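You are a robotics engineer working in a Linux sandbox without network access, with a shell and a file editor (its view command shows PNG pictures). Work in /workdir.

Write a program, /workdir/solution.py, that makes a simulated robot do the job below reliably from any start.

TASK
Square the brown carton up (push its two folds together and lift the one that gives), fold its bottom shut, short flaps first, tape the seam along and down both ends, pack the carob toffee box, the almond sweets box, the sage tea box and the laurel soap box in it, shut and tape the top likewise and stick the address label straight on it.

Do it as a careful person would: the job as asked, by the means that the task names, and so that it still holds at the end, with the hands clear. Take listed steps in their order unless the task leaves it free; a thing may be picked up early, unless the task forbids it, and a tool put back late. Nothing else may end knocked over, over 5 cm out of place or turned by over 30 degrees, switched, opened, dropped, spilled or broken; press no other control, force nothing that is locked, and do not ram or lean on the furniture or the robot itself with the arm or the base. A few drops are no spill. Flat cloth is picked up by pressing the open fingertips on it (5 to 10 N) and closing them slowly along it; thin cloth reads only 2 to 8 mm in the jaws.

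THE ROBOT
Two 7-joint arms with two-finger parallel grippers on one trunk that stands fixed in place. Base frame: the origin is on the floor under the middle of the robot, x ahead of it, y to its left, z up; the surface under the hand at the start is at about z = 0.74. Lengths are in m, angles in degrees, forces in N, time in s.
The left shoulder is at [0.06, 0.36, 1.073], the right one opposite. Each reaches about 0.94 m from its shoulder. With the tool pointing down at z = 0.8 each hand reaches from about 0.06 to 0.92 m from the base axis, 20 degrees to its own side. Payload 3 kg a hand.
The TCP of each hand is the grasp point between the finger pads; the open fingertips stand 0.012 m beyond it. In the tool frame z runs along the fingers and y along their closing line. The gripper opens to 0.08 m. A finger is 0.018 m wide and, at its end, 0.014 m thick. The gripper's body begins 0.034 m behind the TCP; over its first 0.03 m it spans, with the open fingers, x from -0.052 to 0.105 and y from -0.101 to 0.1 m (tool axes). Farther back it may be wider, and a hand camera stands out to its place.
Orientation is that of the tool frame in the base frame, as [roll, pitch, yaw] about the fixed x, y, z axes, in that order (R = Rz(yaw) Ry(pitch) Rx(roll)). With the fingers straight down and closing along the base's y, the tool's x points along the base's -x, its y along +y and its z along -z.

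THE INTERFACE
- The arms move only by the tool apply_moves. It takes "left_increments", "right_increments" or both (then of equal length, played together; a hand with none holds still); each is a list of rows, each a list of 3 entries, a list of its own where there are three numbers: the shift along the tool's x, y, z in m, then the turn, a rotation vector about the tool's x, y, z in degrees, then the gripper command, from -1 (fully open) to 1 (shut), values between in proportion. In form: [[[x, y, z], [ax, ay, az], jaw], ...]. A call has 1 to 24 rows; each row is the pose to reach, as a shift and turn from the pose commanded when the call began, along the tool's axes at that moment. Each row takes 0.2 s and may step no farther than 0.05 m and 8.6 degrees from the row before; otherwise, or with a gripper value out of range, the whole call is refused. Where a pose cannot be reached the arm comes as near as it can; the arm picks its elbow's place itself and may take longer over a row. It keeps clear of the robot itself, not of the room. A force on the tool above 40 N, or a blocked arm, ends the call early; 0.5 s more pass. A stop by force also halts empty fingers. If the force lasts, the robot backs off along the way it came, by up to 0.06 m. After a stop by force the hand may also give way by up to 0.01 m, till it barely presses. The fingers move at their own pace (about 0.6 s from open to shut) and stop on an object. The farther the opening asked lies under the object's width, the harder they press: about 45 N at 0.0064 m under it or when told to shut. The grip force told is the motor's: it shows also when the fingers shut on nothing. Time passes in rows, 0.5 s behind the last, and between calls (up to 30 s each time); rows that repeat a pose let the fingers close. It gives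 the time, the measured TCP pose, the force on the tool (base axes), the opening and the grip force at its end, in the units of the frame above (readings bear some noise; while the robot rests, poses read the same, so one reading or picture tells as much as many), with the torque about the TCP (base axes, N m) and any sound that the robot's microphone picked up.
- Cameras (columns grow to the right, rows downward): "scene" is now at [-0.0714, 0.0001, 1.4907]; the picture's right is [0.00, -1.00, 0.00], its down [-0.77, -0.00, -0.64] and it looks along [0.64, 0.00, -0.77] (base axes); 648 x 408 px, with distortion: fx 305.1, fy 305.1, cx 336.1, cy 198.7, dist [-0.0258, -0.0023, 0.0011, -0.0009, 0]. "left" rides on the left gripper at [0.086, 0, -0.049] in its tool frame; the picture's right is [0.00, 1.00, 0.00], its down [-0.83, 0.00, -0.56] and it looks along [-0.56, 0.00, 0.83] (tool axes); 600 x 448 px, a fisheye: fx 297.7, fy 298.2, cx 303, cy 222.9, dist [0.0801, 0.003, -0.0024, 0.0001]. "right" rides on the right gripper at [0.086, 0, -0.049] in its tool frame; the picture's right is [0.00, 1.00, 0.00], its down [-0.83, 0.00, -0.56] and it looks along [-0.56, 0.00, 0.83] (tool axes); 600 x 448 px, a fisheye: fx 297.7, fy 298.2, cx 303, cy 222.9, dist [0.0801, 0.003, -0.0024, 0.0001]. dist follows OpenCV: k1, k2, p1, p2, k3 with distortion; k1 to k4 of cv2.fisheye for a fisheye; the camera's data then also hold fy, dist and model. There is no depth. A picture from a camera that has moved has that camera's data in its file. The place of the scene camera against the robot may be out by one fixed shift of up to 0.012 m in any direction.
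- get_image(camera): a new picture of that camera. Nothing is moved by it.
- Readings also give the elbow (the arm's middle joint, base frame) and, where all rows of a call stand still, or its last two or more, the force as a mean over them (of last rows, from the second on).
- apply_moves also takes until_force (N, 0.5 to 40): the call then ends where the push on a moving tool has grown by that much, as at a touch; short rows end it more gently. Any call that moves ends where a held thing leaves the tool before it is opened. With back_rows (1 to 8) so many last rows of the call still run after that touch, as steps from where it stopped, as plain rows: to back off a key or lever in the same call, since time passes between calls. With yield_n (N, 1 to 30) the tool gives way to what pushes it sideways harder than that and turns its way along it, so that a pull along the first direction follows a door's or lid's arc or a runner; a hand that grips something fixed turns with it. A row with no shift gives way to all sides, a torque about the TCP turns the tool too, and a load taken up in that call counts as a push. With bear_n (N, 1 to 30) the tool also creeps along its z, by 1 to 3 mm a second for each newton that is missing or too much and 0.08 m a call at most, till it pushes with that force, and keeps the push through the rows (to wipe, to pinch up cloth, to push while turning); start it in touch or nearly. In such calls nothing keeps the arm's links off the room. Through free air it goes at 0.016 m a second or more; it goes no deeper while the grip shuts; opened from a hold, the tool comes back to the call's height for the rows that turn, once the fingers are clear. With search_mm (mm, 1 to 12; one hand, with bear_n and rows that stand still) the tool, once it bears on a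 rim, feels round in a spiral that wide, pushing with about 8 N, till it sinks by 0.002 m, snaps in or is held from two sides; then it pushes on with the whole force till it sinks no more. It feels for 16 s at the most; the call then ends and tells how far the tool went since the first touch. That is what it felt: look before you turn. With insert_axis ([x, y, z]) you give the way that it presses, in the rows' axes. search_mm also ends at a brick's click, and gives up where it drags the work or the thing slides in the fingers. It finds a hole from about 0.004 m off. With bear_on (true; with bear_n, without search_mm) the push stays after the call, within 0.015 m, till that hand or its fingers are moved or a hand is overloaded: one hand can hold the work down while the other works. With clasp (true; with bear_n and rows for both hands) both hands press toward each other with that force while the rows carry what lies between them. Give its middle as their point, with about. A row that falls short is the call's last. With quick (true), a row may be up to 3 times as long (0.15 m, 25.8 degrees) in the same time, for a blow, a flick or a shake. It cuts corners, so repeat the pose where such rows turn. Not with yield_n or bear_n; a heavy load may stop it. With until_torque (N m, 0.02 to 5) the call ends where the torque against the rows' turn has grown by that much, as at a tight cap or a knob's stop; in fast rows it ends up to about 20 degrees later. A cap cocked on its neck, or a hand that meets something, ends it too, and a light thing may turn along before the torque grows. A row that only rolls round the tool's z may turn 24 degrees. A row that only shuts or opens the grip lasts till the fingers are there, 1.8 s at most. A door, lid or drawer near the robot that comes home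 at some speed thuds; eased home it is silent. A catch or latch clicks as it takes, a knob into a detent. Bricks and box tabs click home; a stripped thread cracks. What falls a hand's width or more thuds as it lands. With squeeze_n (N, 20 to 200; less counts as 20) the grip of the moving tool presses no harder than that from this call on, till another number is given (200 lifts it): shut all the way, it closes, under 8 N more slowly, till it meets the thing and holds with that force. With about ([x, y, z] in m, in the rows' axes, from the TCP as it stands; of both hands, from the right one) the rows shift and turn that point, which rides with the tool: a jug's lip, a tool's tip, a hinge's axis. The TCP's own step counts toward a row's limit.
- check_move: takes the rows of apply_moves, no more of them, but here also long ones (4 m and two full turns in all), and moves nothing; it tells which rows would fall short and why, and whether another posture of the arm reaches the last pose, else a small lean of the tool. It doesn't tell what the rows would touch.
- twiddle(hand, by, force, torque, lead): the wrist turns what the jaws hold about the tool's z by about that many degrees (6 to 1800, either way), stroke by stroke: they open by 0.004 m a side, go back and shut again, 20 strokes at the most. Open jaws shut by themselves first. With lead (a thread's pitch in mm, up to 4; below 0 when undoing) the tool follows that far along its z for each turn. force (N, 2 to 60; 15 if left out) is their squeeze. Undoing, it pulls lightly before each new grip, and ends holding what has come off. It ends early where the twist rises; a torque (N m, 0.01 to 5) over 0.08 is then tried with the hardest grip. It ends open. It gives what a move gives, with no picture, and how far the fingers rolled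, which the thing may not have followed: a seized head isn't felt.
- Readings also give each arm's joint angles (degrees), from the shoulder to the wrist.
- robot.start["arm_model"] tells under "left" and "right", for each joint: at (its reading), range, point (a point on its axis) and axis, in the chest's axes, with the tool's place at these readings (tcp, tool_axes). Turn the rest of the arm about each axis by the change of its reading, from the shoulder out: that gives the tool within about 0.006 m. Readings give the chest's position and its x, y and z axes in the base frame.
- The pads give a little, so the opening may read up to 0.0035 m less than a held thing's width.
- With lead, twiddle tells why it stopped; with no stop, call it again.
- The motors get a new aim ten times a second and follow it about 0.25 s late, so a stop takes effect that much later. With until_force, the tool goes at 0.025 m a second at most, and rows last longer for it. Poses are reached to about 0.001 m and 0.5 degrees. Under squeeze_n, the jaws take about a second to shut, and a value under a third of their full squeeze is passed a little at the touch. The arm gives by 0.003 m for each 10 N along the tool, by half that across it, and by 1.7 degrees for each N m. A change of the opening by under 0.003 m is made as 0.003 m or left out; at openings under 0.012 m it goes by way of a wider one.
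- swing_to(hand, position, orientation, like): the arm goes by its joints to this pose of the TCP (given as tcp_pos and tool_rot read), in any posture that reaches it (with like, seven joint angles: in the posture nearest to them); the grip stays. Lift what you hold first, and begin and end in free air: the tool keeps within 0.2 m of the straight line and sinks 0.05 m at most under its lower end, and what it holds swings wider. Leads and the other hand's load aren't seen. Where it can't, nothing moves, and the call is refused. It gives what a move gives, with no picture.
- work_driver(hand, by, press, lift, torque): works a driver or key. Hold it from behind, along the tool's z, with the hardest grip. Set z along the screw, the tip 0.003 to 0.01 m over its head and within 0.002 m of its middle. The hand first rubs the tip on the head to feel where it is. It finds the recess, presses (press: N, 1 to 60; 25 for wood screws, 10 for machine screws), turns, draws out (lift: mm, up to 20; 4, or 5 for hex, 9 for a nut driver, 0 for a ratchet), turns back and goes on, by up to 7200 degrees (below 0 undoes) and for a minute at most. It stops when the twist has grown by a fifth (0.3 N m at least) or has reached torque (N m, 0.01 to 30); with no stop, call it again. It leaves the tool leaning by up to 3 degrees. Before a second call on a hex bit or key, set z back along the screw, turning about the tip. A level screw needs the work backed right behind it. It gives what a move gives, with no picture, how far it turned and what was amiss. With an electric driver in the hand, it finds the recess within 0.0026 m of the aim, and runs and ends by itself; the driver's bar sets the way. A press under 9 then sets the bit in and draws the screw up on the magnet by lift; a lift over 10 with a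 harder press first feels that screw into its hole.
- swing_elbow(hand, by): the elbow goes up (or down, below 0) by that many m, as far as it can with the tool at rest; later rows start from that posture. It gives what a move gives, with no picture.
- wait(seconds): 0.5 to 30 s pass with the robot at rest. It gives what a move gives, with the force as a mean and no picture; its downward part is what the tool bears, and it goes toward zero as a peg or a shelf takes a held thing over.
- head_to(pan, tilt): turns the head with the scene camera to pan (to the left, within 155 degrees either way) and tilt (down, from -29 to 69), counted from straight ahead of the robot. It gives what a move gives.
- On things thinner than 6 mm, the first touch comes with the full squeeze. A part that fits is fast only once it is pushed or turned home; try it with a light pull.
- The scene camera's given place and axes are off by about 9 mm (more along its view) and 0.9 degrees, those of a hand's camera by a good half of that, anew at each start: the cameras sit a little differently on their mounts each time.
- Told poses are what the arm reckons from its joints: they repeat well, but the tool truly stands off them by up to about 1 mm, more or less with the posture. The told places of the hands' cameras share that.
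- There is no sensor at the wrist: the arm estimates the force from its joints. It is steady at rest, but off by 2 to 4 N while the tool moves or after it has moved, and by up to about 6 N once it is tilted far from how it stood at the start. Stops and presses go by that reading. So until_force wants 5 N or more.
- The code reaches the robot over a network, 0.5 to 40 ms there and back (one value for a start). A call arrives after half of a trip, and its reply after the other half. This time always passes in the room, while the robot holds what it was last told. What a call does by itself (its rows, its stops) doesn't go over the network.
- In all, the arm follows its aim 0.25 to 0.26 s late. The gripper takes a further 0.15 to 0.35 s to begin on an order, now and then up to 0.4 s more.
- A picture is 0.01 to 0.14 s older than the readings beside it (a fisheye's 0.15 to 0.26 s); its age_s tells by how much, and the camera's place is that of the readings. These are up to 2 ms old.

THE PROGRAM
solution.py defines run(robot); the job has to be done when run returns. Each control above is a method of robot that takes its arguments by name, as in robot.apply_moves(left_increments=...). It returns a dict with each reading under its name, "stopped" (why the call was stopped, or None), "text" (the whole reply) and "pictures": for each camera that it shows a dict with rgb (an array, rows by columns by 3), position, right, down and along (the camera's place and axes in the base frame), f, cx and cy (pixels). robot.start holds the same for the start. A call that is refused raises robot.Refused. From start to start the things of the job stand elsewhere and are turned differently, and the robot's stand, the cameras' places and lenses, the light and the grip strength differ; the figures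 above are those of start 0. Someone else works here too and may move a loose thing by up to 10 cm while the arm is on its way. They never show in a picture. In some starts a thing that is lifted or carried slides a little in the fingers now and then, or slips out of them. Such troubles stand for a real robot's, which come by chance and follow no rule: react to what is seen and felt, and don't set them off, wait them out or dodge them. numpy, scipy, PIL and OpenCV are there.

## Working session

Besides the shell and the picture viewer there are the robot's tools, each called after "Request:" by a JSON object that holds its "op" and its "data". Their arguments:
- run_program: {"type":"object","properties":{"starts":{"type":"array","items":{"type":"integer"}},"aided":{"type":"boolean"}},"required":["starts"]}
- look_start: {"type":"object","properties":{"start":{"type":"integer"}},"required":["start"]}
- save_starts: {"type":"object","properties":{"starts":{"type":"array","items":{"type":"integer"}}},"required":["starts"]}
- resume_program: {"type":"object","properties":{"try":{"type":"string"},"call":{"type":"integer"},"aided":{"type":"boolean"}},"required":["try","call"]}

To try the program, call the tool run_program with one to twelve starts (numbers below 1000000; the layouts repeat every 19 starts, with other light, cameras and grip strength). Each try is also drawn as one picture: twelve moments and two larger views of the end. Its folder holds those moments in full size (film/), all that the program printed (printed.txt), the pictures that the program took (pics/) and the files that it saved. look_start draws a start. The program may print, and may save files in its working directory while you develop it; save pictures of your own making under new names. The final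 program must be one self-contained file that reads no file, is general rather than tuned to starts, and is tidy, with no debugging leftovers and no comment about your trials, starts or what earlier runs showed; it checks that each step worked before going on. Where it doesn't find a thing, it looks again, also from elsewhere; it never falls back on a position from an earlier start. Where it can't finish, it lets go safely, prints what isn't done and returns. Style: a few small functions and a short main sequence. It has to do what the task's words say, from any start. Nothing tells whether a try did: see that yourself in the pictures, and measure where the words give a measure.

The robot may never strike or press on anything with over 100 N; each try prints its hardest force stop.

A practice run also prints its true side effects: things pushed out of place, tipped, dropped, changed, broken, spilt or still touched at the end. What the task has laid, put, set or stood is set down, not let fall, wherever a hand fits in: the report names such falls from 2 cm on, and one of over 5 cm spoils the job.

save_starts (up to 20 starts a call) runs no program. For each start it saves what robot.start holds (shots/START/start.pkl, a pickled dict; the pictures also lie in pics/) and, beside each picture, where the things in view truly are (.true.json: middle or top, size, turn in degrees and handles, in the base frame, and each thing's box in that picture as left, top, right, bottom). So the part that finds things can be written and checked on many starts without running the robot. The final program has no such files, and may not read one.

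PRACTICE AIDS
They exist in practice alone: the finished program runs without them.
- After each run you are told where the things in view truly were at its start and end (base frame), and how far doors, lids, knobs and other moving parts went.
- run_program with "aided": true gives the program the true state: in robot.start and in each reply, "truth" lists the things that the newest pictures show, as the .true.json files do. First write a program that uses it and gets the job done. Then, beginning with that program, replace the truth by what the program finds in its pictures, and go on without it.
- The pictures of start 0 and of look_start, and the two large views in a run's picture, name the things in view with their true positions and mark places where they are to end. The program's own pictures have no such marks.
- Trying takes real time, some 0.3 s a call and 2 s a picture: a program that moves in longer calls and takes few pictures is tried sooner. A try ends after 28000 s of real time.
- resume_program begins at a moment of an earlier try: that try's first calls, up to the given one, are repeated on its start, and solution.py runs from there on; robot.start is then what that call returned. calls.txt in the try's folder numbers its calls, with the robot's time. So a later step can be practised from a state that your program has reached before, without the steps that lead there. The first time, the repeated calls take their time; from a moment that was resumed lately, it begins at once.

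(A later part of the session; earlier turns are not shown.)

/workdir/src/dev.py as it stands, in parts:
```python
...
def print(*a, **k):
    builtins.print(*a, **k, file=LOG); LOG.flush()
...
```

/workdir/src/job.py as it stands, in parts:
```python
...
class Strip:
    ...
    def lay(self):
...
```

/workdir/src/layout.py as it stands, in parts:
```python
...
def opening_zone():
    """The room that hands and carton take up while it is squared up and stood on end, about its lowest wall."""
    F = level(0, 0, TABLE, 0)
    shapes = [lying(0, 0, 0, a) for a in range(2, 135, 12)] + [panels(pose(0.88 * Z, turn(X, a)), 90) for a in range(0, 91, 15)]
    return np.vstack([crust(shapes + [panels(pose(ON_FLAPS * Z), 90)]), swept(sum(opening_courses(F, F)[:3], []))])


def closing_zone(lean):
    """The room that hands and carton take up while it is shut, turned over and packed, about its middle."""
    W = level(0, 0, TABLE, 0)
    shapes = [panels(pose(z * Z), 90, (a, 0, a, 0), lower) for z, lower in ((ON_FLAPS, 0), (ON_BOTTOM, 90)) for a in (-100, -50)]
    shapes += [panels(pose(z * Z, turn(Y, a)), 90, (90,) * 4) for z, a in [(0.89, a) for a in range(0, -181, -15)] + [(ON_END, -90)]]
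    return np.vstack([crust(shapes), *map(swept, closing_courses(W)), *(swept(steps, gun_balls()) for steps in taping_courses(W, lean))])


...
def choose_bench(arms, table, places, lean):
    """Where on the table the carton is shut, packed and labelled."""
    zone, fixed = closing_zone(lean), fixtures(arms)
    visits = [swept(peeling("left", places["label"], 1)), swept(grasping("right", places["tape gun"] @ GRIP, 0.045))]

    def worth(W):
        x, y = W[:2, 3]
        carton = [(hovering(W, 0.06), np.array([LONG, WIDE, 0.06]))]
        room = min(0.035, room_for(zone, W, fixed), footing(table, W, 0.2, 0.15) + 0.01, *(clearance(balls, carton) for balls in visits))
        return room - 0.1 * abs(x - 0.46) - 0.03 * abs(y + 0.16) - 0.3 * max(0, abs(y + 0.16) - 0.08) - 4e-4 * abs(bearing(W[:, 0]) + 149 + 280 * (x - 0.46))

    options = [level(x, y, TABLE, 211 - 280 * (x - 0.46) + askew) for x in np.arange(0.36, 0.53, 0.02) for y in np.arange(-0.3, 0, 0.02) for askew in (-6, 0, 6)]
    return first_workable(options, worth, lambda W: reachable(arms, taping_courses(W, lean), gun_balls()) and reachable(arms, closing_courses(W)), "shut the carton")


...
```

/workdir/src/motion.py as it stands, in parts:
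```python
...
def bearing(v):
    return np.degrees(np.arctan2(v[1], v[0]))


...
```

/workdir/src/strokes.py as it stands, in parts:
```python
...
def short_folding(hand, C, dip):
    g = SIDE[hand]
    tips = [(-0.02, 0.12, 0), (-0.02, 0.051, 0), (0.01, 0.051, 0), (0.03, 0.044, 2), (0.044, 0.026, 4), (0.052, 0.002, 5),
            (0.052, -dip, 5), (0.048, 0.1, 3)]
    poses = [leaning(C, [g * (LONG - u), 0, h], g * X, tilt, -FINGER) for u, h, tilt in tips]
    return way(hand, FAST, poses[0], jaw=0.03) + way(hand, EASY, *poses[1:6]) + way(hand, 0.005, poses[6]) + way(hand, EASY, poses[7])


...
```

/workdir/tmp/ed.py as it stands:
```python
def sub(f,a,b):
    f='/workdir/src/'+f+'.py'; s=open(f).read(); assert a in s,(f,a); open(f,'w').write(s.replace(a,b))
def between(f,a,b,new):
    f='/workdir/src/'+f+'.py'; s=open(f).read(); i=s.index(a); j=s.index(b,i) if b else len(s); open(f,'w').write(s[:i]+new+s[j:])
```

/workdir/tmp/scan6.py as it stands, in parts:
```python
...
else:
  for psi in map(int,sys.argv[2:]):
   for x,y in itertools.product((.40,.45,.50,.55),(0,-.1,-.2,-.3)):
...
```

```bash
cd /workdir && cat src/job.py
```

```text
CARRY = 0.97
BOTTOM_UP, TOP_UP = partial(standing, ON_FLAPS, 0), partial(standing, ON_BOTTOM, 90)
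UPRIGHT, SPLAYED, HALF_SHUT, FOLDED, SHUT = (0, 0, 0, 0), (-48, 0, -48, 0), (-46, 55, -46, 55), (44, 86, 44, 86), (90, 90, 90, 90)


def check(worked, trouble):
    if not worked:
        raise Failed(trouble)


def insist(step, scene, *given):
    """Makes a step, and makes it again after a mishap."""
    for tries_left in (2, 1, 0):
        try:
            return step(scene, *given)
        except Failed as trouble:
            check(tries_left, str(trouble))
            print(f"{trouble}; trying again")
            scene.arms.back_off()


def free_box(scene, name):
    """Slides a box away from whatever leaves the hand no room to take it."""
    arms = scene.arms
    for _ in range(3):
        if grip_room(blocks_without(arms, name), scene.places[name]) > 0.008:
            return
        shift, yaws = choose_nudge(arms, scene.table, name, scene.places[name])
        ways = [(hand, yaw) for hand in HANDS for yaw in yaws]
        hand, yaw = ways[scene.at_thing(name, lambda: [nudging(hand, scene.places[name], shift, yaw) for hand, yaw in ways])]
        arms.play(nudging(hand, scene.places[name], shift, yaw))
        arms.settle()
        scene.find(name, scene.view(hand))


def take_box(scene, name, goal):
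    """Picks a box up, if possible so that the hand can go straight on to a goal; tells which hand has it."""
    def picking(hand, k):
        grip = box_grips(scene.places[name])[k]
        return grasping(hand, grip, 0.078) + lifting(hand, grip, CARRY)

    arms = scene.arms
    free_box(scene, name)
    ways = [(hand, k, lowering(hand, goal, CARRY)) for hand in HANDS for k in (0, 1)]
    direct = [(hand, k, rest) for hand, k, rest in ways if arms.plan(picking(hand, k) + rest, [name, "carton"])[0] > 0]
    ways = direct or [(hand, k, []) for hand, k, rest in ways if arms.plan(rest, [name, "carton"])[0] > 0]
    check(ways, f"no hand can bring the {name} to its place")
    hand, k, _ = ways[scene.at_thing(name, lambda: [picking(hand, k) + rest for hand, k, rest in ways])]
    arms.play(picking(hand, k), squeeze_n=20)
    check(abs(arms.width(hand) - BOXES[name][1]) < 0.006, f"the {name} is not in the hand")
    del arms.blocks[name]
    return hand


def park_box(scene, name, needed):
    arms = scene.arms
    spots = parking_spots(arms, scene.table, name, needed, scene.bench)
    spot = next((B for B in spots[:30] if arms.plan(lowering("left", box_grips(B)[1], CARRY), [name])[0] > 0), None)
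    check(spot is not None, f"there is no room for the {name}")
    goal = box_grips(spot)[1]
    hand = take_box(scene, name, goal)
    arms.ready(lowering(hand, goal, CARRY))
    arms.play(lowering(hand, goal, CARRY) + releasing(hand, goal, 0.078, 0.89))
    arms.settle()
    scene.places[name] = spot
    scene.find(name, scene.view(hand))


def clear_boxes(scene, route):
    needed = needed_room(route, scene.bench, scene.lean)
    for name in sorted(BOXES, key=lambda name: -grip_room(blocks_without(scene.arms, name), scene.places[name])):
        if clearance(needed, scene.arms.blocks[name]) < 0.015:
            insist(park_box, scene, name, needed)


def gun_lean(arms):
    """The weaker the jaws, the farther the gun has to lean back to press on a wall without prying them open."""
    arms.play(way("right", EASY, arms.aimed["right"], jaw=0), squeeze_n=200)
    arms.settle()
    return np.interp(arms.reading["right_gripper_force"], [24, 28, 33], [-32, -22, 0])


def lay_out(scene):
    """Makes room, and drags the flat carton to where both hands can work on it."""
    arms = scene.arms
    scene.lean = gun_lean(arms)
    scene.bench = choose_bench(arms, scene.table, scene.places, scene.lean)
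    goal = choose_opening(arms, scene.table, scene.carton, scene.bench)
    route = [scene.carton]
    for _ in range(7):
        if not close(scene.carton, route[0], 0.03, 10) or len(route) == 1:
            route = [scene.carton] if close(scene.carton, goal, 0.012, 4) else choose_route(arms, scene.table, scene.carton, goal)
            clear_boxes(scene, route)
        if len(route) == 1:
            return
        route = route[1:]
        arms.play(scene.at_carton(lambda: drags(scene.carton, route[0])))
        arms.settle()
        scene.expect(route[0], lying, 2)
        scene.look()
    raise Failed("the carton does not follow the hands")


def square_up(scene):
    for _ in range(5):
        if scene.angles[0] > 63:
            return
        flat = scene.angles[0] < 15
        scene.arms.play(scene.at_carton(lambda: [opening(scene.carton) if flat else overbending(scene.carton, scene.angles[0])]))
        scene.arms.settle()
        scene.expect(scene.carton, lying, 24 if flat else 76)
        scene.look([2], [24], [50])
    raise Failed("the carton does not stay square")


def rim(scene):
    return at_level(scene.carton, BOTTOM_RIM if scene.shape is BOTTOM_UP else TOP_RIM)


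def work(scene, courses, shape, angles, F=None, **given):
    """Goes through one of some courses on the carton and sees that it leaves the carton as it should."""
    scene.arms.play(scene.at_carton(courses), **given)
    scene.arms.settle()
    scene.expect(scene.carton if F is None else F, shape, *angles)
    scene.look()


def bring_to_bench(scene):
    for _ in range(3):
        if close(scene.carton, scene.bench, 0.012, 4):
            return
        work(scene, lambda: [both(carrying, rim(scene), at_level(scene.bench, rim(scene)[2, 3]))], scene.shape, scene.angles, scene.bench, squeeze_n=20)
    raise Failed("the carton does not follow the hands")


def stand_up(scene):
    work(scene, lambda: [standing_up(scene.carton, scene.angles[0])], BOTTOM_UP, (90, *UPRIGHT))
    bring_to_bench(scene)


def turn_over(scene):
    work(scene, lambda: tipping(scene.carton, 0), on_end, ())
    work(scene, lambda: tipping(scene.carton, 1), TOP_UP, (90, *UPRIGHT))
    bring_to_bench(scene)


def splay(scene):
    work(scene, lambda: [both(splaying, rim(scene))], scene.shape, (90, *SPLAYED))


def fold_flaps(scene):
    dip = 0.014 if scene.shape is BOTTOM_UP else 0.011
    if scene.shape is BOTTOM_UP:
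        work(scene, lambda: [both(creasing, rim(scene))], scene.shape, (90, -46, 30, -46, 30))
    work(scene, lambda: [both(short_folding, rim(scene), dip)], scene.shape, (90, *HALF_SHUT))
    work(scene, lambda: [long_folding(rim(scene))], scene.shape, (90, *FOLDED))


class Strip:
    """Leads the tape gun over the carton and feels with its roller where the walls and the top really are."""

    def __init__(self, arms, C, lean, grip):
        self.arms, self.C, self.lean, self.grip, self.rest = arms, C, lean, grip, None

    def play(self, *stages):
        for stage in stages:
            self.arms.play(taping(self.C, self.lean, self.grip)[stage])

    def roller(self):
        return placed(self.arms.aimed["right"] @ np.linalg.inv(self.grip), ROLLER)

    def senses(self):
        return np.r_[self.arms.force("right") / 1.5, np.array(self.arms.reading["right_torque"]) / 0.12, self.arms.width("right")]

    def push(self, normal):
        """The push on the roller, from force and torque; weak jaws that give way to it count as more of it."""
        normal, change = self.C[:3, :3] @ normal, self.senses() - self.rest
        each = np.r_[normal / 1.5, np.cross(self.roller() - self.arms.aimed["right"][:3, 3], normal) / 0.12]
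        return change[:6] @ each / (each @ each) + 4000 * change[6]

    def feel(self, step, done, place):
        """Steps on till something is felt, and takes the roller to be at a place along that way then."""
        for _ in range(20):
            if done():
                axis = np.abs(unit(step))
                self.C = self.C @ pose(axis * (placed(np.linalg.inv(self.C), self.roller()) - place))
                return
            self.arms.play(way("right", CREEP, shifted(self.arms.aimed["right"], self.C[:3, :3] @ step)))
        raise Failed("the tape gun does not meet the carton")

    def press(self, normal, stage, push, place):
        """Presses the roller on a face and rolls along it; tells whether tape was heard to come off the roll."""
        self.arms.heard = ""
        self.feel(-0.002 * normal, lambda: self.push(normal) > push, place)
        self.play(stage)
        return "rip" in self.arms.heard

    def lay(self):
        height = self.C[2, 3]
        self.play("near", "before")
        self.rest = self.senses()
        check(any(self.play("before") or self.press(-X, "up", push, -0.11) for push in (6.5, 9, 12)), "the tape does not stick")
        self.feel(0.004 * Z, lambda: self.push(-X) < 3.5, 0.015)
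        self.play("onto")
        self.rest = self.senses()
        self.feel(-0.0015 * Z, lambda: self.push(Z) > 6, 0.0115)
        longer = self.C[2, 3] - height
        self.C, self.grip = self.C @ pose([np.sin(np.radians(10 - self.lean)) * longer, 0, -longer]), pose(-longer * X) @ self.grip
        self.play("start", "along", "over")
        self.rest = self.senses()
        down = any(self.press(X, "down", push, 0.11) for push in (6.5, 9, 12))
        self.play("cut", "away")
        check(down, "the tape does not go down the end")


def take_gun(scene):
    def course():
        grip = scene.places["tape gun"] @ GRIP
        return grasping("right", grip, 0.045) + lifting("right", grip, 1.05)

    arms = scene.arms
    scene.at_thing("tape gun", lambda: [course()])
    arms.play(course(), squeeze_n=200)
    check(arms.width("right") > 0.018, "the tape gun is not in the hand")
    scene.hold_gun(GRIP)


def return_gun(scene):
    def course():
        grip = hovering(scene.places["tape gun"] @ scene.grip, 0.001)
        return lowering("right", grip, CARRY) + releasing("right", grip, 0.05, 0.89)

    scene.approach(lambda: [course()], ["tape gun"], lambda hands: scene.look_at_grip())
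    scene.arms.play(course())
    scene.hold_gun(None)
    scene.arms.settle()
    scene.find("tape gun", scene.view("right"))


def tape(scene):
    insist(take_gun, scene)
    scene.at_carton(lambda: [sum(taping(rim(scene), scene.lean, scene.grip).values(), [])])
    Strip(scene.arms, rim(scene), scene.lean, scene.grip).lay()
    scene.expect(scene.carton, scene.shape, 90, *SHUT)
    return_gun(scene)
    scene.look()


def pack_box(scene, name, end, under):
    def goal():
        return at_level(scene.carton, max(0.8, TABLE + 0.01 + under + BOXES[name][2])) @ pose([end * 0.042, 0, 0], aim(-Z, -end * X))

    hand = take_box(scene, name, goal())
    scene.arms.play(scene.at_carton(lambda: [lowering(hand, goal(), CARRY) + releasing(hand, goal(), 0.062, CARRY)]))


def pack(scene):
    stacks = {1: 0, -1: 0}
    for name, end in zip(BOXES, (1, -1, -1, 1)):
        insist(pack_box, scene, name, end, stacks[end])
        stacks[end] += BOXES[name][2]


def stick_label(scene):
    def sticking_courses(hand, side):
        frames = [rim(scene) @ level(0, n, 0.002, yaw) for n in (0.036, -0.036) for yaw in (0, 180)]
        return [sticking(hand, F, side) for F in frames]

    arms = scene.arms
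    ways = [(hand, side) for hand in HANDS for side in (1, -1)]
    ways = [(hand, side) for hand, side in ways if any(arms.plan(steps, ["carton"])[0] > 0 for steps in sticking_courses(hand, side))]
    hand, side = ways[scene.at_thing("label", lambda: [peeling(hand, scene.places["label"], side) for hand, side in ways])]
    arms.play(peeling(hand, scene.places["label"], side), squeeze_n=20)
    arms.play(scene.at_carton(lambda: sticking_courses(hand, side)))


def look_around(scene):
    scene.survey()
    scene.calibrate()
    scene.survey()


STEPS = [look_around, lay_out, square_up, stand_up, splay, fold_flaps, tape, turn_over, splay, pack, fold_flaps, tape, stick_label]
```

```bash
cd /workdir && cat src/motion.py src/scene.py tmp/lib.py tmp/scanR.py tmp/lay.py src/devrun.py
```

```text
from functools import partial
from itertools import chain, groupby

import cv2
import numpy as np
from scipy.spatial.transform import Rotation

HANDS = ("left", "right")
SIDE = {"left": -1, "right": 1}
X, Y, Z = np.eye(3)
TABLE = 0.74
TIP, FINGER = 0.012, 0.009
LONG, WIDE, HIGH, FLAP, CARD = 0.102, 0.077, 0.091, 0.075, 0.004


class Failed(Exception):
    """A step of the job did not work."""


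def unit(v):
    v = np.asarray(v, float)
    return v / np.linalg.norm(v)


def turn(axis, degrees):
    return Rotation.from_rotvec(unit(axis) * np.radians(degrees)).as_matrix()


def pose(position, rotation=None):
    T = np.eye(4)
    T[:3, 3] = position
    if rotation is not None:
        T[:3, :3] = rotation
    return T


def level(x, y, z, yaw):
    return pose([x, y, z], turn(Z, yaw))


def bearing(v):
    return np.degrees(np.arctan2(v[1], v[0]))


def aim(fingers, camera):
    """Tool rotation with the fingers along one direction and the camera toward another."""
    z = unit(fingers)
    x = unit(np.asarray(camera, float) - z * np.dot(camera, z))
    return np.column_stack([x, np.cross(z, x), z])


def shifted(T, shift):
    return pose(T[:3, 3] + shift, T[:3, :3])


def turned(T, point, axis, degrees):
    R = turn(axis, degrees)
    return pose(point + R @ (T[:3, 3] - point), R @ T[:3, :3])


def tool_at(point, R, offset=(0, 0, TIP)):
    """Pose that brings a point of the tool (the fingertips, if not given) to a place."""
    return pose(np.asarray(point, float) - R @ np.asarray(offset, float), R)


def gap(A, B):
    """Distance in m and angle in degrees between two poses."""
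    angle = Rotation.from_matrix(A[:3, :3].T @ B[:3, :3]).magnitude()
    return np.linalg.norm(A[:3, 3] - B[:3, 3]), np.degrees(angle)


def close(A, B, distance, angle):
    return all(np.less(gap(A, B), (distance, angle)))


def blend(A, B, share):
    spin = Rotation.from_matrix(A[:3, :3].T @ B[:3, :3]).as_rotvec()
    return pose(A[:3, 3] + share * (B[:3, 3] - A[:3, 3]),
                A[:3, :3] @ Rotation.from_rotvec(spin * share).as_matrix())


def leg(A, B, count):
    return [blend(A, B, (k + 1) / count) for k in range(count)]


def placed(T, points):
    return np.asarray(points, float) @ T[:3, :3].T + T[:3, 3]


HOME = both(lambda hand: way(hand, FAST, pose([0.48, -SIDE[hand] * 0.46, 1.16], aim(-Z, -X))))
AHEAD = (-5, 52)


def alike(T, other):
    """Of a level pose and the same turned half round, the one that is more like another."""
    return T if T[:3, 0] @ other[:3, 0] > 0 else T @ level(0, 0, 0, 180)


class Scene:
    """What the cameras have shown of the table and the things on it."""

    def __init__(self, arms):
        self.arms, self.places, self.gaze = arms, {}, None
        self.mounts = {camera: np.eye(4) for camera in CAMERAS}
        self.table = self.bench = self.lean = self.grip = self.carton = self.shape = self.angles = None

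    def view(self, camera, gaze=AHEAD):
        robot = self.arms.robot
        if camera == "scene" and gaze != self.gaze:
            robot.head_to(pan=gaze[0], tilt=gaze[1])
            robot.wait(seconds=0.5)
            self.gaze = gaze
        return View(robot.get_image(camera=camera)["pictures"][camera], camera, self.mounts[camera])

    def views_around(self):
        """Views of the table, each from somewhere else."""
        yield self.view("scene")
        self.arms.ready(HOME)
        for gaze in (AHEAD, (20, 50), (-30, 50), (-5, 65)):
            yield self.view("scene", gaze)
        for hand, x, y in (("left", 0.42, 0.15), ("left", 0.62, 0.2), ("right", 0.45, -0.2), ("right", 0.45, -0.5)):
            steps = way(hand, FAST, pose([x, y, 1.1], aim(-Z, -X)))
            if self.arms.plan(steps)[0] > 0:
                self.arms.ready(steps)
                yield self.view(hand)

    def seek(self, name, finder, *views):
        for view in chain(views, self.views_around()):
            found = finder(view)
            if found is not None:
                return found
        raise Failed(f"the {name} is nowhere to be seen")

    def note(self, name, T):
        self.places[name] = alike(T, self.places.get(name, T)) if name in BOXES else T
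        self.arms.blocks[name] = blocks_of(name, T)

    def find(self, name, *views):
        self.note(name, self.seek(name, FINDERS[name], *views))

    def survey(self):
        self.arms.ready(HOME)
        view = self.view("scene")
        self.table = self.seek("table", find_table, view)
        leaflet = find_leaflet(view, self.table)
        if leaflet is not None:
            self.note("leaflet", leaflet)
        for name in FINDERS:
            self.find(name, view)
        self.expect(self.seek("carton", lambda view: find_flat([view]), view), lying, 2)

    def calibrate(self):
        """Each hand looks at the boxes from four sides."""
        middle, views = np.mean([self.places[name][:3, 3] for name in BOXES], 0), [self.view("scene")]
        for hand in HANDS:
            inward = bearing(self.arms.links[hand].points[1] - middle)
            for roll, height in ((45, 1.06), (-15, 0.94), (-75, 1.06), (-135, 0.94), (-45, 1.0)):
                steps = way(hand, FAST, pose([*middle[:2], height], aim(-Z, turn(Z, inward - SIDE[hand] * roll)[:, 0])))
                if self.arms.plan(steps)[0] > 0:
                    self.arms.ready(steps)
                    views.append(self.view(hand))
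            self.arms.ready(HOME)
        self.mounts = camera_mounts(views, self.places)

    def expect(self, F, shape, *angles):
        """Takes note of where and how the carton is, or should now be."""
        self.carton, self.shape, self.angles = at_level(F, TABLE), shape, angles
        self.arms.blocks["carton"] = [block_around(F, shape(*F[:2, 3], bearing(F[:, 0]), *angles))]

    def look(self, *others):
        """Measures the carton with all cameras; it may have other angles than expected, or have been moved."""
        place, spread = np.r_[self.carton[:2, 3], bearing(self.carton[:, 0])], [0.03, 0.03, 8, 10, 15, 15, 15, 15][:3 + len(self.angles)]
        for attempt in range(2):
            views = [self.view(camera) for camera in CAMERAS]
            values, share = max((fit_carton(views, self.shape, np.r_[place, angles], spread) for angles in (self.angles, *others)), key=lambda found: found[1])
            if share < 0.6:
                aside = [np.r_[place + [x, y, 0], angles] for x in (-0.07, 0, 0.07) for y in (-0.07, 0, 0.07) for angles in (self.angles, *others)]
                guess = max((fit_carton(views[2:], self.shape, guess, spread) for guess in aside), key=lambda found: found[1])[0]
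                values, share = fit_carton(views, self.shape, guess, spread)
            if share >= 0.6:
                return self.expect(level(*values[:2], TABLE, values[2]), self.shape, *values[3:])
            self.arms.withdraw()
        raise Failed("the carton does not look as it should")

    def hold_gun(self, grip):
        """Takes note of the right hand's pose on the tape gun, or of its having let go."""
        self.grip, self.arms.links["right"].load = grip, HAND_BALLS if grip is None else gun_balls(grip)
        self.arms.blocks.pop("tape gun", None)

    def look_at_grip(self):
        if self.grip is not None:
            grip = find_grip(self.view("right"), self.arms.at("right"))
            self.hold_gun(self.grip if grip is None else grip)

    def approach(self, courses, touched, look):
        """Takes the hands to the start of a course and looks from there; tells which course it is."""
        for _ in range(4):
            chosen = self.arms.ready(*courses(), touched=touched)
            look(starts(courses()[chosen]))
            if self.arms.poised(courses()[chosen], touched):
                return chosen
        raise Failed(f"the hands do not get to the {touched[0]}")

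    def at_carton(self, courses):
        chosen = self.approach(courses, ["carton"], lambda hands: (self.look_at_grip(), self.look()))
        return courses()[chosen]

    def at_thing(self, name, courses):
        return self.approach(courses, [name, "carton"], lambda hands: self.find(name, *map(self.view, hands)))
import json,glob,pickle,sys,os
exec(open('/workdir/src/motion.py').read()); exec(open('/workdir/src/reach.py').read()); exec(open('/workdir/src/camera.py').read()); exec(open('/workdir/src/arms.py').read())
np.set_printoptions(precision=4,suppress=True,linewidth=180)
def shot(png):
    d=json.load(open(png[:-4]+'.json')); d['rgb']=cv2.imread(png)[:,:,::-1].copy(); return d
def view(png): return View(shot(png),png[:-4].split('_')[-1])
def ortho(v,o,ex,ey,xr,yr,res=.0005,grid=.02):
    xs=np.arange(xr[0],xr[1],res); ys=np.arange(yr[1],yr[0],-res)
    P=np.asarray(o)+xs[None,:,None]*np.asarray(ex)+ys[:,None,None]*np.asarray(ey)
    im=cv2.remap(v.rgb,v.pixels(P),None,cv2.INTER_LINEAR).astype(np.uint8)[:,:,::-1].copy()
    if grid:
        ov=im.copy()
        for g in np.arange(np.ceil(xr[0]/grid),xr[1]/grid):
            c=int(round((g*grid-xr[0])/res)); cv2.line(ov,(c,0),(c,im.shape[0]),(255,255,0),1); cv2.putText(im,'%d'%round(g*grid*1000),(c+2,10),0,.35,(0,255,255),1);cv2.putText(ov,'%d'%round(g*grid*1000),(c+2,10),0,.35,(0,255,255),1)
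        for g in np.arange(np.ceil(yr[0]/grid),yr[1]/grid):
            c=int(round((yr[1]-g*grid)/res)); cv2.line(ov,(0,c),(im.shape[1],c),(255,255,0),1); cv2.putText(im,'%d'%round(g*grid*1000),(2,c-2),0,.35,(0,255,255),1);cv2.putText(ov,'%d'%round(g*grid*1000),(2,c-2),0,.35,(0,255,255),1)
        im=cv2.addWeighted(im,.75,ov,.25,0)
    return im
def lastrun(): return sorted(glob.glob('/workdir/runs/*'))[-1]
def runpics(d=None,pat=''): return [f for f in sorted(glob.glob((d or lastrun())+'/pics/*'+pat+'.png')) if '/000_' not in f]
exec(open('/workdir/src/strokes.py').read())

S0=pickle.load(open('/workdir/shots/2/start.pkl','rb'))
class Dry:
    def __init__(s): s.start=S0
    def wait(s,**k): return dict(S0)
def dry(ql=None,qr=None):
    a=Arms(Dry())
    for h,q in (('left',ql),('right',qr)):
        if q is not None:
            a.reading[h+'_joint angles']=list(q); p,R=a.links[h].forward(np.array(q,float)[None])[:2]; a.aimed[h]=pose(p[0],R[0])
    return a
def leaflet(x,y,yaw=0): return (pose([x,y,.74],turn(Z,yaw))@pose([.068,0,.133],turn(Y,27)),np.array([.003,.21,.15]))
def from_run(run,n):
    log=pickle.load(open(glob.glob('/workdir/runs/%03d_*'%run)[0]+'/log.pkl','rb')); o=[l for l in log if l[0]<=n and 't' in l[2]][-1][2]
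    return dry(o['left_joint angles'],o['right_joint angles'])
def trace(a,h,steps,q=None):
    L=a.links[h]; q=(a.joints(h) if q is None else np.array(q,float))[None]
    p,R=L.forward(q)[:2]; last=pose(p[0],R[0])
    for st in steps:
        if h in st:
            t,m=L.follow(q,[last,st[h]],list(a.blocks.values())); q=t[:,-1]; last=st[h]; print(h,last[:3,3].round(3),q[0].round(),m.round(2))
exec(open('/workdir/src/sight.py').read()); exec(open('/workdir/src/layout.py').read())
def truth(n):
    T={}
    for c in ('scene','left','right'):
        t=json.load(open(f'/workdir/shots/{n}/pics/000_{c}.true.json')); t=t if isinstance(t,list) else t.get('things',t); T.update({x['name']:x for x in t})
    return T
def err(P,t,off=0,mod=360):
    if P is None: return 'NONE'
    if t is None: return '?%.2f,%.2f,%d'%(*P[:2,3],bearing(P[:,0]))
    return '%d,%d,%d'%(*np.round((P[:2,3]-t['centre'][:2])*1000),round((bearing(P[:,0])-t['yaw']-off+mod/2)%mod-mod/2))
def parts(L,q,path,blocks=()):
    out=[]; k=0
    for k,(A,B) in enumerate(zip(path,path[1:])):
        d,an=gap(A,B); c=int(np.ceil(max(d/.03,an/6)))
        for i in range(c):
            b=q; q,miss=L.toward(q,blend(A,B,(i+1)/c),3); bl=L.balls(q); arm,hand=bl[:,:13],bl[:,13:]
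            out.append((k+1,np.column_stack([(np.minimum(q-L.limits[0],L.limits[1]-q)-1)/15,1-miss/.002,clearance(arm,ROOM+list(blocks))/.04,clearance(hand,list(blocks))/.02,apart(arm[:,:5],hand)/.03,2-np.abs(q-b).max(1)/18]),q))
    return out
NM=['j1','j2','j3','j4','j5','j6','j7','miss','room','hand','self','jump']
def why(L,path,blocks=(),count=400):
    q=L.postures(path[0],count)
    if not len(q): return -9,'none'
    o=parts(L,q,path,blocks); M=np.array([x[1] for x in o]); best=M.min((0,2)).argmax(); m=M[:,best]; t,c=np.unravel_index(m.argmin(),m.shape)
    return max(m.min(),-9),'%s@%d'%(NM[c],o[t][0])
def duo(a,steps,blocks=(),count=300):
    """best joint mark ignoring the approach, with the reason"""
    res={}
    for h,L in a.links.items():
        path=[[s[h] for s in steps if h in s][0]]
        for s in steps: path.append(s.get(h,path[-1]))
        q=L.postures(path[0],count)
        if not len(q): return -9,h[0]+':none'
        tr,m=L.follow(q,path,list(blocks)); k=np.argsort(-m)[:20]
        if m.max()<0: w=why(L,path,blocks,count); return w[0],h[0]+':'+w[1]
        res[h]=(L.balls(tr[k]),m[k],tr[k],path)
    l,r=res['left'],res['right']; D=apart(l[0][:,None],r[0][None]); B=(D.min(-1)+.01)/.04
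    M=np.minimum(np.minimum.outer(l[1],r[1]),B); i,j=np.unravel_index(M.argmax(),M.shape)
    if B[i,j]<=M[i,j]:
        t=D[i,j].argmin(); d=np.linalg.norm(l[0][i,t,:,None,:3]-r[0][j,t,None,:,:3],axis=-1)-l[0][i,t,:,None,3]-r[0][j,t,None,:,3]
        return M[i,j],'b@%d:%d-%d'%(t,*np.unravel_index(d.argmin(),d.shape))
    h,k=('left',i) if l[1][i]<r[1][j] else ('right',j)
    o=parts(a.links[h],res[h][2][k,:1],res[h][3],blocks); Mm=np.array([x[1][0] for x in o]); t,c=np.unravel_index(Mm.argmin(),Mm.shape)
    return M[i,j],'%s:%s@%d'%(h[0],NM[c],o[t][0])
def restore(run,k,call=None):
    st=pickle.load(open(f'/workdir/runs/{run}/state{k:02d}.pkl','rb')); log=pickle.load(open(f'/workdir/runs/{run}/log.pkl','rb'))
    o=[l for l in log if l[0]<=(call or st['call']) and 't' in l[2]][-1][2]
    class D:
        start=st['first']
        def wait(s,**k): return dict(o)
    a=Arms(D()); a.blocks=st['blocks']; return a,st['scene']
def blame(a,steps,touched=('carton',)):
    for name,bl in a.blocks.items():
        if name not in touched:
            c=float(clearance(swept(steps),bl))
            if c<.03: print('  near',name,round(c,3))
    print('  duo',duo(a,steps,blocks_without(a,*touched)))
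exec(open('/workdir/tmp/lib.py').read())
import sys
a=dry(); out={}; mode=sys.argv[1]
for y in np.arange(-.32,0,.04):
  for x in np.arange(.34,.55,.04):
    for off in (-16,-8,0,8,16):
        yaw=211-280*(x-.46)+off; W=level(x,y,TABLE,yaw); a.links['right'].load=gun_balls() if mode!='c' else HAND_BALLS; m=(1,'')
        for k,s in enumerate(closing_courses(W) if mode=='c' else taping_courses(W,float(mode))):
            r=duo(a,s,count=60); m=min(m,(r[0],str(k)+r[1]))
            if m[0]<0: break
        out[round(x,2),round(y,2),off]=m
pickle.dump(out,open(f'tmp/R{mode}.pkl','wb'))
print(mode,'x .34 .38 .42 .46 .50 .54; off -16..16')
for y in sorted({k[1] for k in out}): print('%5.2f'%y,*[''.join('#' if out[x,y,o][0]>.3 else '+' if out[x,y,o][0]>.1 else out[x,y,o][1][0] if mode=='c' else '.' for o in (-16,-8,0,8,16)) for x in sorted({k[0] for k in out})])
exec(open('tmp/lib.py').read())
import time
L=pickle.load(open('tmp/lay.pkl','rb'))
def home():
    a=dry()
    for h in HANDS:
        q,m=a.links[h].toward(a.joints(h)[None],pose([.48,-SIDE[h]*.46,1.16],aim(-Z,-X)),20); a.reading[h+'_joint angles']=list(q[0]); p,R=a.links[h].forward(q)[:2]; a.aimed[h]=pose(p[0],R[0])
    return a
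def f(T): return '(%.2f,%.2f,%d)'%(*T[:2,3],round(bearing(T[:,0])))
_fw=first_workable
def first_workable(options,worth,works,what):
    n=[0]
    def w(o): n[0]+=1; return works(o)
    try: return _fw(options,worth,w,what)
    finally: print('[%d]'%n[0],end='')
if __name__=='__main__':
  cz,oz=closing_zone(),opening_zone()
  for n in map(int,sys.argv[1:]):
    l=L[n]; a=home(); th=l['things']; a.blocks={k:blocks_of(k,T) for k,T in th.items()}; t0=time.time(); print(n,end=' ')
    try:
        W=choose_bench(a,l['table'],th); print('W',f(W),int(1000*room_for(cz,W,fixtures(a))),end=' ')
        O=choose_opening(a,l['table'],l['flat'],W); print('O',f(O),int(1000*room_for(oz,O,fixtures(a))),'from',f(l['flat']),end=' ')
        pickle.dump((W,O),open(f'tmp/WO{n}.pkl','wb'))
    except Failed as e: print(e,end=' ')
    print('%.0fs'%(time.time()-t0),flush=True)

# ---------------- dev run ----------------
import base64, traceback
def _mm(v): return '[' + ' '.join('%.0f' % (1000 * x) for x in v) + ']'
def _f(T): return '(%.3f,%.3f,%.0f)' % (*T[:2, 3], bearing(T[:, 0]))
def _wrap(cls, name, after):
    old = getattr(cls, name) if isinstance(cls, type) else cls[name]
    def new(*a, **k):
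        t0 = time.process_time(); out = old(*a, **k); after(out, time.process_time() - t0, *a, **k); return out
    setattr(cls, name, new) if isinstance(cls, type) else cls.__setitem__(name, new)
SPY = None; LAST = {}
def _note(out, dt, s, name, T):
    t = SPY.fresh.get({'label': 'address label', 'tape gun': 'red tape gun'}.get(name, name)); e = ''
    if t and name != 'leaflet': e = 'err%s %.1f' % (_mm(T[:2, 3] - t['centre'][:2]), (bearing(T[:, 0]) - t['yaw'] - 90 * (name == 'label') + 90) % 180 - 90)
    print('  note', name[:6], _f(T), e)
def _true_carton(s):
    t = SPY.truth.get('brown carton')
    if not t: return ''
    c = np.array(t['centre']); loc = (c - s.carton[:3, 3]) @ s.carton[:3, :3]
    if s.shape is not lying: loc[1] -= np.sign(loc[1]) * .077
    return 'err%s yaw%.1f tilt%s' % (_mm(loc[:2]), (t['yaw'] - bearing(s.carton[:, 0]) + 90) % 180 - 90, t['tilt']) + ' ' + ' '.join(''.join(w[0] for w in n.split()[:2]) + '%.0f' % v['now'] for n, v in sorted(SPY.truth.items()) if 'now' in v and (abs(v['now']) > 2.5) and n not in ('back wall', 'right wall'))
def _look(out, dt, s, *o): print('  look', _f(s.carton), np.round(s.angles).astype(int), 'sh%.2f' % LAST['share'], _true_carton(s), '%.0fs' % dt)
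def _fit(out, dt, *a): LAST['share'] = out[1]; LAST.setdefault('all', []).append(round(float(out[1]), 2))
def _ready(out, dt, s, *c, **k): print('  ready', out, '/', len(c), LAST.get('plans', [])[-len(c):][out], '%.0fs' % dt); LAST['plans'] = []
def _plan(out, dt, s, *a, **k): LAST.setdefault('plans', []).append('%.2f %s' % (out[0], ''.join(h[0] + str(min(int(kind), 2)) for h, kind, q in out[1])))
def _enter(out, dt, s, hand, T, kind, q):
    if kind > 1 or not out:
        last = [o for n, name, o in SPY.log if name == 'swing_to']
        print('  enter', hand, out, 'dq', (last[-1][hand + '_joint angles'] - q).round().astype(int) if out else '', q.round().astype(int))
_wrap(Arms, 'poised', lambda out, *a: out or print('  NOT POISED', LAST.get('plans', [])[-1:]))
_wrap(Scene, 'note', _note); _wrap(Scene, 'look', _look); _wrap(globals(), 'fit_carton', _fit); _wrap(Arms, 'ready', _ready); _wrap(Arms, 'plan', _plan); _wrap(Arms, 'enter', _enter)
_wrap(Arms, 'withdraw', lambda *a: print('  WITHDRAW', LAST.get('plans', [])[-8:], LAST.get('all', [])[-3:]))
for _n in ('choose_bench', 'choose_opening'): _wrap(globals(), _n, lambda out, dt, *a, n=_n: print(' ', n, _f(out), '%.0fs' % dt))
_wrap(globals(), 'choose_route', lambda out, dt, *a: print('  route', *map(_f, out), '%.0fs' % dt))
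_wrap(globals(), 'camera_mounts', lambda out, dt, *a: print('  mounts', *[_mm(T[:3, 3]) + str(Rotation.from_matrix(T[:3, :3]).as_rotvec(degrees=True).round(1)) for T in out.values()]))
def _grip(out, dt, view, T):
    t = SPY.fresh.get('red tape gun'); f = lambda c, h: '%s ry%.0f' % (_mm(c), np.degrees(np.arctan2((c - h)[2], (h - c)[0])))
    print('  grip', None if out is None else f(*placed(np.linalg.inv(out), [[0, 0, 0], [-.093, -.017, 0]])), 'true', t and f(*placed(np.linalg.inv(T), [t['centre'], t['handles'][0]])))
_wrap(globals(), 'find_grip', _grip)
_wrap(Strip, 'push', lambda out, dt, s, n: print('  push %.1f' % out, _mm(placed(np.linalg.inv(s.C), s.roller())), 'C', _mm(s.C[:3, 3])))
SHAPES = {'lying': lying, 'bottom': BOTTOM_UP, 'top': TOP_UP, 'end': on_end}
def _state(scene, k):
    a = scene.arms
    d = {n: v for n, v in scene.__dict__.items() if n not in ('arms', 'shape')}
    return dict(k=k, scene=d, shape=[n for n, v in SHAPES.items() if v is scene.shape], blocks=a.blocks, opening=a.opening, aimed=a.aimed, first={n: SPY.first[n] for n in ('arm_model', 'chest position', 'chest axes')})
def run(robot):
    global SPY
    SPY = spy = Spy(robot); first = 0; state = pickle.loads(base64.b64decode(RESUME)) if RESUME else None
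    if state: spy.first = state['first']
    spy.start = spy.first; arms = Arms(spy); scene = Scene(arms); result = 'DONE'
    if state:
        scene.__dict__.update(state['scene']); scene.shape = SHAPES[state['shape'][0]]; arms.blocks, arms.opening, first = state['blocks'], state['opening'], state['k']
    try:
        for k, step in list(enumerate(STEPS))[first:STOP]:
            print('STEP', k, step.__name__, 'call', spy.n, 't', arms.reading['t']); pickle.dump(dict(_state(scene, k), call=spy.n), open('state%02d.pkl' % k, 'wb'))
            result = 'in ' + step.__name__; step(scene); result = 'DONE'
        if STOP: pickle.dump(dict(_state(scene, STOP), call=spy.n), open('state%02d.pkl' % STOP, 'wb'))
        arms.withdraw()
    except Exception as e:
        print(*['%s:%d' % (f.name, f.lineno) for f in traceback.extract_tb(e.__traceback__) if f.name != 'new']); print(LAST.get('plans', [])[-8:], LAST.get('all', [])[-5:]); result += ' ' + repr(e)
        for c in CAMERAS: spy.get_image(camera=c)
    spy.save(); print('END', spy.n, result); builtins.print(result)
```

```bash
cd /workdir && python3 -c "
import pickle
o=pickle.load(open('tmp/Rc.pkl','rb'))
for y in (-.28,-.2,-.12,-.04):
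  for x in (.34,.38,.42,.46,.5):
    print(y,x,*['%5.2f %-14s'%(max(-9,o[x,y,f][0]),o[x,y,f][1]) for f in (-16,-8,0,8,16)])
"; cat src/dev.py
```

```text
-0.28 0.34 -9.00 3r:miss@2      -0.26 0b@6:10-0      -0.03 0l:j7@14       -1.38 0l:miss@14     -1.52 0l:room@14    
-0.28 0.38 -7.64 3r:miss@2      -2.27 3r:room@7      -0.16 0b@7:10-0      -1.00 0l:room@2      -0.07 0l:j7@14      
-0.28 0.42 -0.02 3r:j4@2        -3.35 6r:miss@2       0.01 6r:j4@2         0.16 1b@6:10-0      -0.49 0b@0:10-2     
-0.28 0.46 -6.91 3l:miss@2       0.20 6r:j4@2         0.29 6r:j4@2         0.42 6r:j4@2         0.34 1b@6:10-1     
-0.28 0.5 -9.00 3l:miss@2      -9.00 3l:miss@2      -9.00 3l:miss@2      -9.00 3l:miss@7       0.45 4b@24:20-20   
-0.2 0.34 -0.04 0l:j2@13       -9.00 3r:miss@2      -0.04 0l:j7@14       -3.13 0l:room@2      -2.92 0l:room@2     
-0.2 0.38 -1.25 3r:miss@2      -1.25 3r:miss@2      -0.03 0l:j2@13       -0.03 6r:j4@2        -0.07 0l:j7@14      
-0.2 0.42 -0.03 6r:j4@2         0.01 6r:j4@2         0.10 6r:j4@2         0.21 1l:j7@14       -0.02 0l:j2@13      
-0.2 0.46  0.40 6r:j4@2         0.40 6r:j4@2         0.43 6r:j4@2         0.45 7b@24:20-20     0.45 7b@24:20-20   
-0.2 0.5 -2.84 0l:miss@3       0.17 3b@8:9-11       0.45 7b@24:20-20     0.45 7b@24:20-20     0.45 7b@24:20-20   
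-0.12 0.34 -0.11 0l:miss@11     -0.25 1l:room@2      -0.45 1l:miss@14     -2.92 0l:room@4      -3.09 0l:room@3     
-0.12 0.38 -2.04 1l:miss@11     -0.86 1l:miss@14     -0.40 0l:miss@11      0.24 6r:j4@2        -1.23 1l:miss@14    
-0.12 0.42  0.14 1l:j6@15       -1.99 0l:miss@10     -2.10 0l:miss@11     -1.82 0l:miss@14     -0.43 0l:miss@11    
-0.12 0.46  0.45 7b@24:20-20     0.45 7b@24:20-20     0.06 0l:j6@15        0.45 7b@24:20-20    -2.15 1l:miss@11    
-0.12 0.5 -9.00 0l:miss@3      -0.03 0l:j5@3         0.45 7b@24:20-20     0.45 7b@24:20-20     0.40 1l:j6@15      
-0.04 0.34 -7.46 0l:miss@15     -3.57 0l:miss@4      -0.07 1l:room@2      -3.07 0l:room@3      -2.64 0l:room@4     
-0.04 0.38 -1.04 0l:miss@15     -2.05 0l:miss@11     -1.69 0l:room@4      -0.57 0l:miss@15      0.22 1l:j7@14      
-0.04 0.42 -2.24 0l:room@8      -1.25 0l:miss@15     -2.17 0l:miss@10     -2.11 0l:miss@11     -1.96 0l:miss@11    
-0.04 0.46 -6.38 0l:miss@2      -9.00 1l:miss@15     -2.78 0l:room@7      -2.07 0l:miss@9      -2.14 0l:miss@10    
-0.04 0.5 -9.00 0l:miss@3      -9.00 0l:miss@15     -0.02 0l:j5@3         0.45 4b@24:20-20    -1.77 0l:miss@9     

# ---------------- dev helpers ----------------
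import pickle, time
np.set_printoptions(precision=4, suppress=True, linewidth=200)
import builtins
LOG = open('log.txt', 'w')
def print(*a, **k):
    builtins.print(*a, **k, file=LOG); LOG.flush()
class Spy:
    def __init__(s, robot):
        s.r = robot; s.start = robot.start; s.Refused = robot.Refused; s.n = 0; s.truth = {}; s.log = []; s.verbose = True
        s.take(robot.start)
        s.first = robot.start if 'arm_model' in robot.start else MODEL
    def take(s, o):
        s.fresh = {t['name'].replace('brown carton ', ''): t for t in o.get('truth', [])}
        s.truth.update(s.fresh)
    def __getattr__(s, name):
        def call(**k):
            o = getattr(s.r, name)(**k); s.n += 1; s.take(o)
            s.log.append((s.n, name, {a: b for a, b in o.items() if a not in ('pictures', 'text')}))
            if s.verbose and 't' in o:
                hs = [h for h in HANDS if h + '_increments' in k or k.get('hand') == h] or HANDS
                f = lambda v, d=3: '[' + ' '.join(f'{x:.{d}f}' for x in v) + ']'
                extra = [l for l in o['text'].split('\n') if not l.startswith(('t:', 'left_', 'right_', 'chest', 'head', 'left joints', 'right joints', 'stops so far'))]
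                extra = [l[:130] for l in extra]
                print(f"#{s.n} {o['t']:.0f}s {name[:5]}", *[f"{h[0].upper()}{f(o[h+'_tcp_pos'])} F{f(o[h+'_force'],1)} w{o[h+'_gripper_width']*1000:.0f}" + (f" q{f(o[h+'_joint angles'],0)}" if s.verbose > 1 else '') for h in hs], s.angles(), *extra)
            elif s.verbose and name == 'get_image':
                print(f"#{s.n} pic {k['camera']}", s.angles())
            return o
        return call
    def angles(s):
        return ' '.join(''.join(w[0] for w in n.split()[:2]) + f"{t['now']:.1f}" for n, t in sorted(s.fresh.items()) if 'now' in t)
    def show(s, *names):
        for n, t in s.fresh.items():
            if any(m in n for m in names): print('   ', {a: b for a, b in t.items() if a != 'box'})
    def save(s):
        pickle.dump(s.log, open('log.pkl', 'wb'))

def run(robot):
    spy = Spy(robot)
    try:
        main(spy)
    except Exception:
        import traceback; print(traceback.format_exc()); builtins.print(traceback.format_exc()[-600:])
    spy.save()
    print('END', spy.n)

CAM = np.array([[0, 1, 0], [-.8266, 0, -.5628], [-.5628, 0, .8266]]).T
def eye_pose(cam, target, right):
    cam = np.array(cam, float); al = unit(np.array(target) - cam)
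    r = unit(np.array(right, float) - al * np.dot(right, al)); R = np.array([r, np.cross(al, r), al]).T @ CAM.T
    u, _, vt = np.linalg.svd(R); R = u @ vt
    return pose(cam - R @ np.array([.086, 0, -.049]), R)

MODEL={'arm_model': {'left': {'at': [6.88, 0.76, 2.13, 116.18, -0.03, 63.05, 9.04], 'range': [[-164.0, 164.0], [-99.0, 99.0], [-164.0, 164.0], [6.0, 174.0], [-164.0, 164.0], [-33.0, 179.0], [-209.0, 119.0]], 'point': [[0.06, 0.36, 0.0], [0.06, 0.36, 0.0], [0.0642, 0.3595, 0.316], [0.1456, 0.3466, 0.3149], [0.5207, 0.287, 0.2144], [0.5207, 0.287, 0.2144], [0.6076, 0.2732, 0.1075]], 'axis': [[0.0, 0.0, -1.0], [0.1198, 0.9928, 0.0], [-0.0132, 0.0016, -0.9999], [0.1567, 0.9876, -0.0005], [-0.8804, 0.1399, 0.4531], [0.157, 0.9876, 0.0], [-0.0002, 0.0001, 1.0]], 'slides': [False, False, False, False, False, False, False], 'tcp': [0.6076, 0.2732, 0.0075], 'tool_axes': [[-1.0, -0.0002, -0.0002], [-0.0002, 1.0, -0.0001], [0.0002, -0.0001, -1.0]]}, 'right': {'at': [10.23, -3.97, 4.94, 135.65, 0.46, 48.3, 14.88], 'range': [[-164.0, 164.0], [-99.0, 99.0], [-164.0, 164.0], [6.0, 174.0], [-164.0, 164.0], [-33.0, 179.0], [-209.0, 119.0]], 'point': [[0.06, -0.36, 0.0], [0.06, -0.36, 0.0], [0.0385, -0.3639, 0.3152], [0.1179, -0.3423, 0.3209], [0.4479, -0.2542, 0.1271], [0.4479, -0.2542, 0.1271], [0.533, -0.2316, 0.0201]], 'axis': [[0.0, 0.0, 1.0], [-0.1775, 0.9841, 0.0], [-0.0682, -0.0123, 0.9976], [-0.2614, 0.9652, -0.006], [0.7218, 0.1913, -0.6652], [-0.2563, 0.9666, 0.0], [0.0001, 0.0, -1.0]], 'slides': [False, False, False, False, False, False, False], 'tcp': [0.533, -0.2316, -0.0799], 'tool_axes': [[-1.0, 0.0005, -0.0001], [0.0005, 1.0, 0.0], [0.0001, 0.0, -1.0]]}}, 'chest position': [-0.0001, 0.0001, 1.073], 'chest axes': [[1.0, 0.0004, 0.0], [-0.0004, 1.0, 0.0], [0.0, 0.0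, 1.0]]}
```

```bash
cd /workdir && python3 - <<'E'
exec(open('tmp/ed.py').read())
sub('layout',"for askew in (-6, 0, 6)]","for askew in (-6, 0, 6, 12)]")
sub('layout',"4e-4 * abs(bearing(W[:, 0]) + 149 + 280 * (x - 0.46))","4e-4 * abs(bearing(W[:, 0]) + 145 + 280 * (x - 0.46))")
sub('strokes',"tips = [(-0.02, 0.12, 0), (-0.02, 0.051, 0), (0.01, 0.051, 0),","tips = [(-0.02, 0.12, -8), (-0.02, 0.051, -8), (0.01, 0.051, 0),")
s=open('tmp/lay.py').read()
s=s.replace("cz,oz=closing_zone(),opening_zone()","lean=float(sys.argv[1]); cz,oz=closing_zone(lean),opening_zone()").replace("sys.argv[1:]","sys.argv[2:]").replace("l['table'],th)","l['table'],th,lean)")
open('tmp/lay.py','w').write(s)
E
export OMP_NUM_THREADS=1; (timeout 560 python3 tmp/lay.py 0 2 3 4 5 8 9 11 14 15 16 17 > tmp/l0.txt 2>&1 &) ; timeout 560 python3 tmp/lay.py -30 2 3 4 5 8 9 11 14 15 16 17 > tmp/l1.txt 2>&1; cat tmp/l0.txt tmp/l1.txt
```

```text
2 [1]W (0.42,-0.16,-144) 36 [2]O (0.38,-0.16,-78) 14 from (0.41,-0.17,-90) 31s
3 [2]W (0.40,-0.16,-138) 30 [1]O (0.38,-0.16,-78) 14 from (0.41,-0.17,-90) 32s
4 [1]W (0.42,-0.16,-144) 34 [1]O (0.38,-0.11,-78) 15 from (0.41,-0.12,-90) 27s
5 [1]W (0.40,-0.18,-138) 35 [1]O (0.42,-0.13,-78) 24 from (0.36,-0.21,-68) 27s
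8 [1]W (0.42,-0.18,-144) 37 [1]O (0.42,-0.14,-85) 20 from (0.48,-0.14,-119) 27s
9 [3]W (0.42,-0.10,-138) 31 [1]O (0.42,-0.02,-85) 17 from (0.39,-0.11,-72) 38s
11 [1]W (0.46,-0.20,-155) 35 [1]O (0.40,-0.13,-78) 19 from (0.36,-0.21,-4) 26s
14 [40]there is no room to shut the carton 145s
15 [3]W (0.44,-0.28,-149) 40 [1]O (0.40,-0.25,-85) 19 from (0.39,-0.27,-105) 35s
16 [1]W (0.44,-0.16,-149) 41 [1]O (0.46,-0.11,-85) 24 from (0.42,-0.18,21) 29s
17 [6]W (0.44,-0.26,-149) 29 [1]O (0.40,-0.26,-78) 9 from (0.45,-0.28,-10) 46s
2 [40]there is no room to shut the carton 184s
3 [40]there is no room to shut the carton 157s
4 [2]W (0.38,-0.22,-121) 16 [1]O (0.38,-0.11,-78) 15 from (0.41,-0.12,-90) 33s
5 [16]W (0.38,-0.16,-115) 10 [1]O (0.42,-0.13,-78) 24 from (0.36,-0.21,-68) 102s
8 [1]W (0.38,-0.16,-115) 26 [1]O (0.42,-0.14,-85) 20 from (0.48,-0.14,-119) 26s
9 [1]W (0.38,-0.08,-115) 23 [1]O (0.42,-0.02,-85) 17 from (0.39,-0.11,-72) 26s
```

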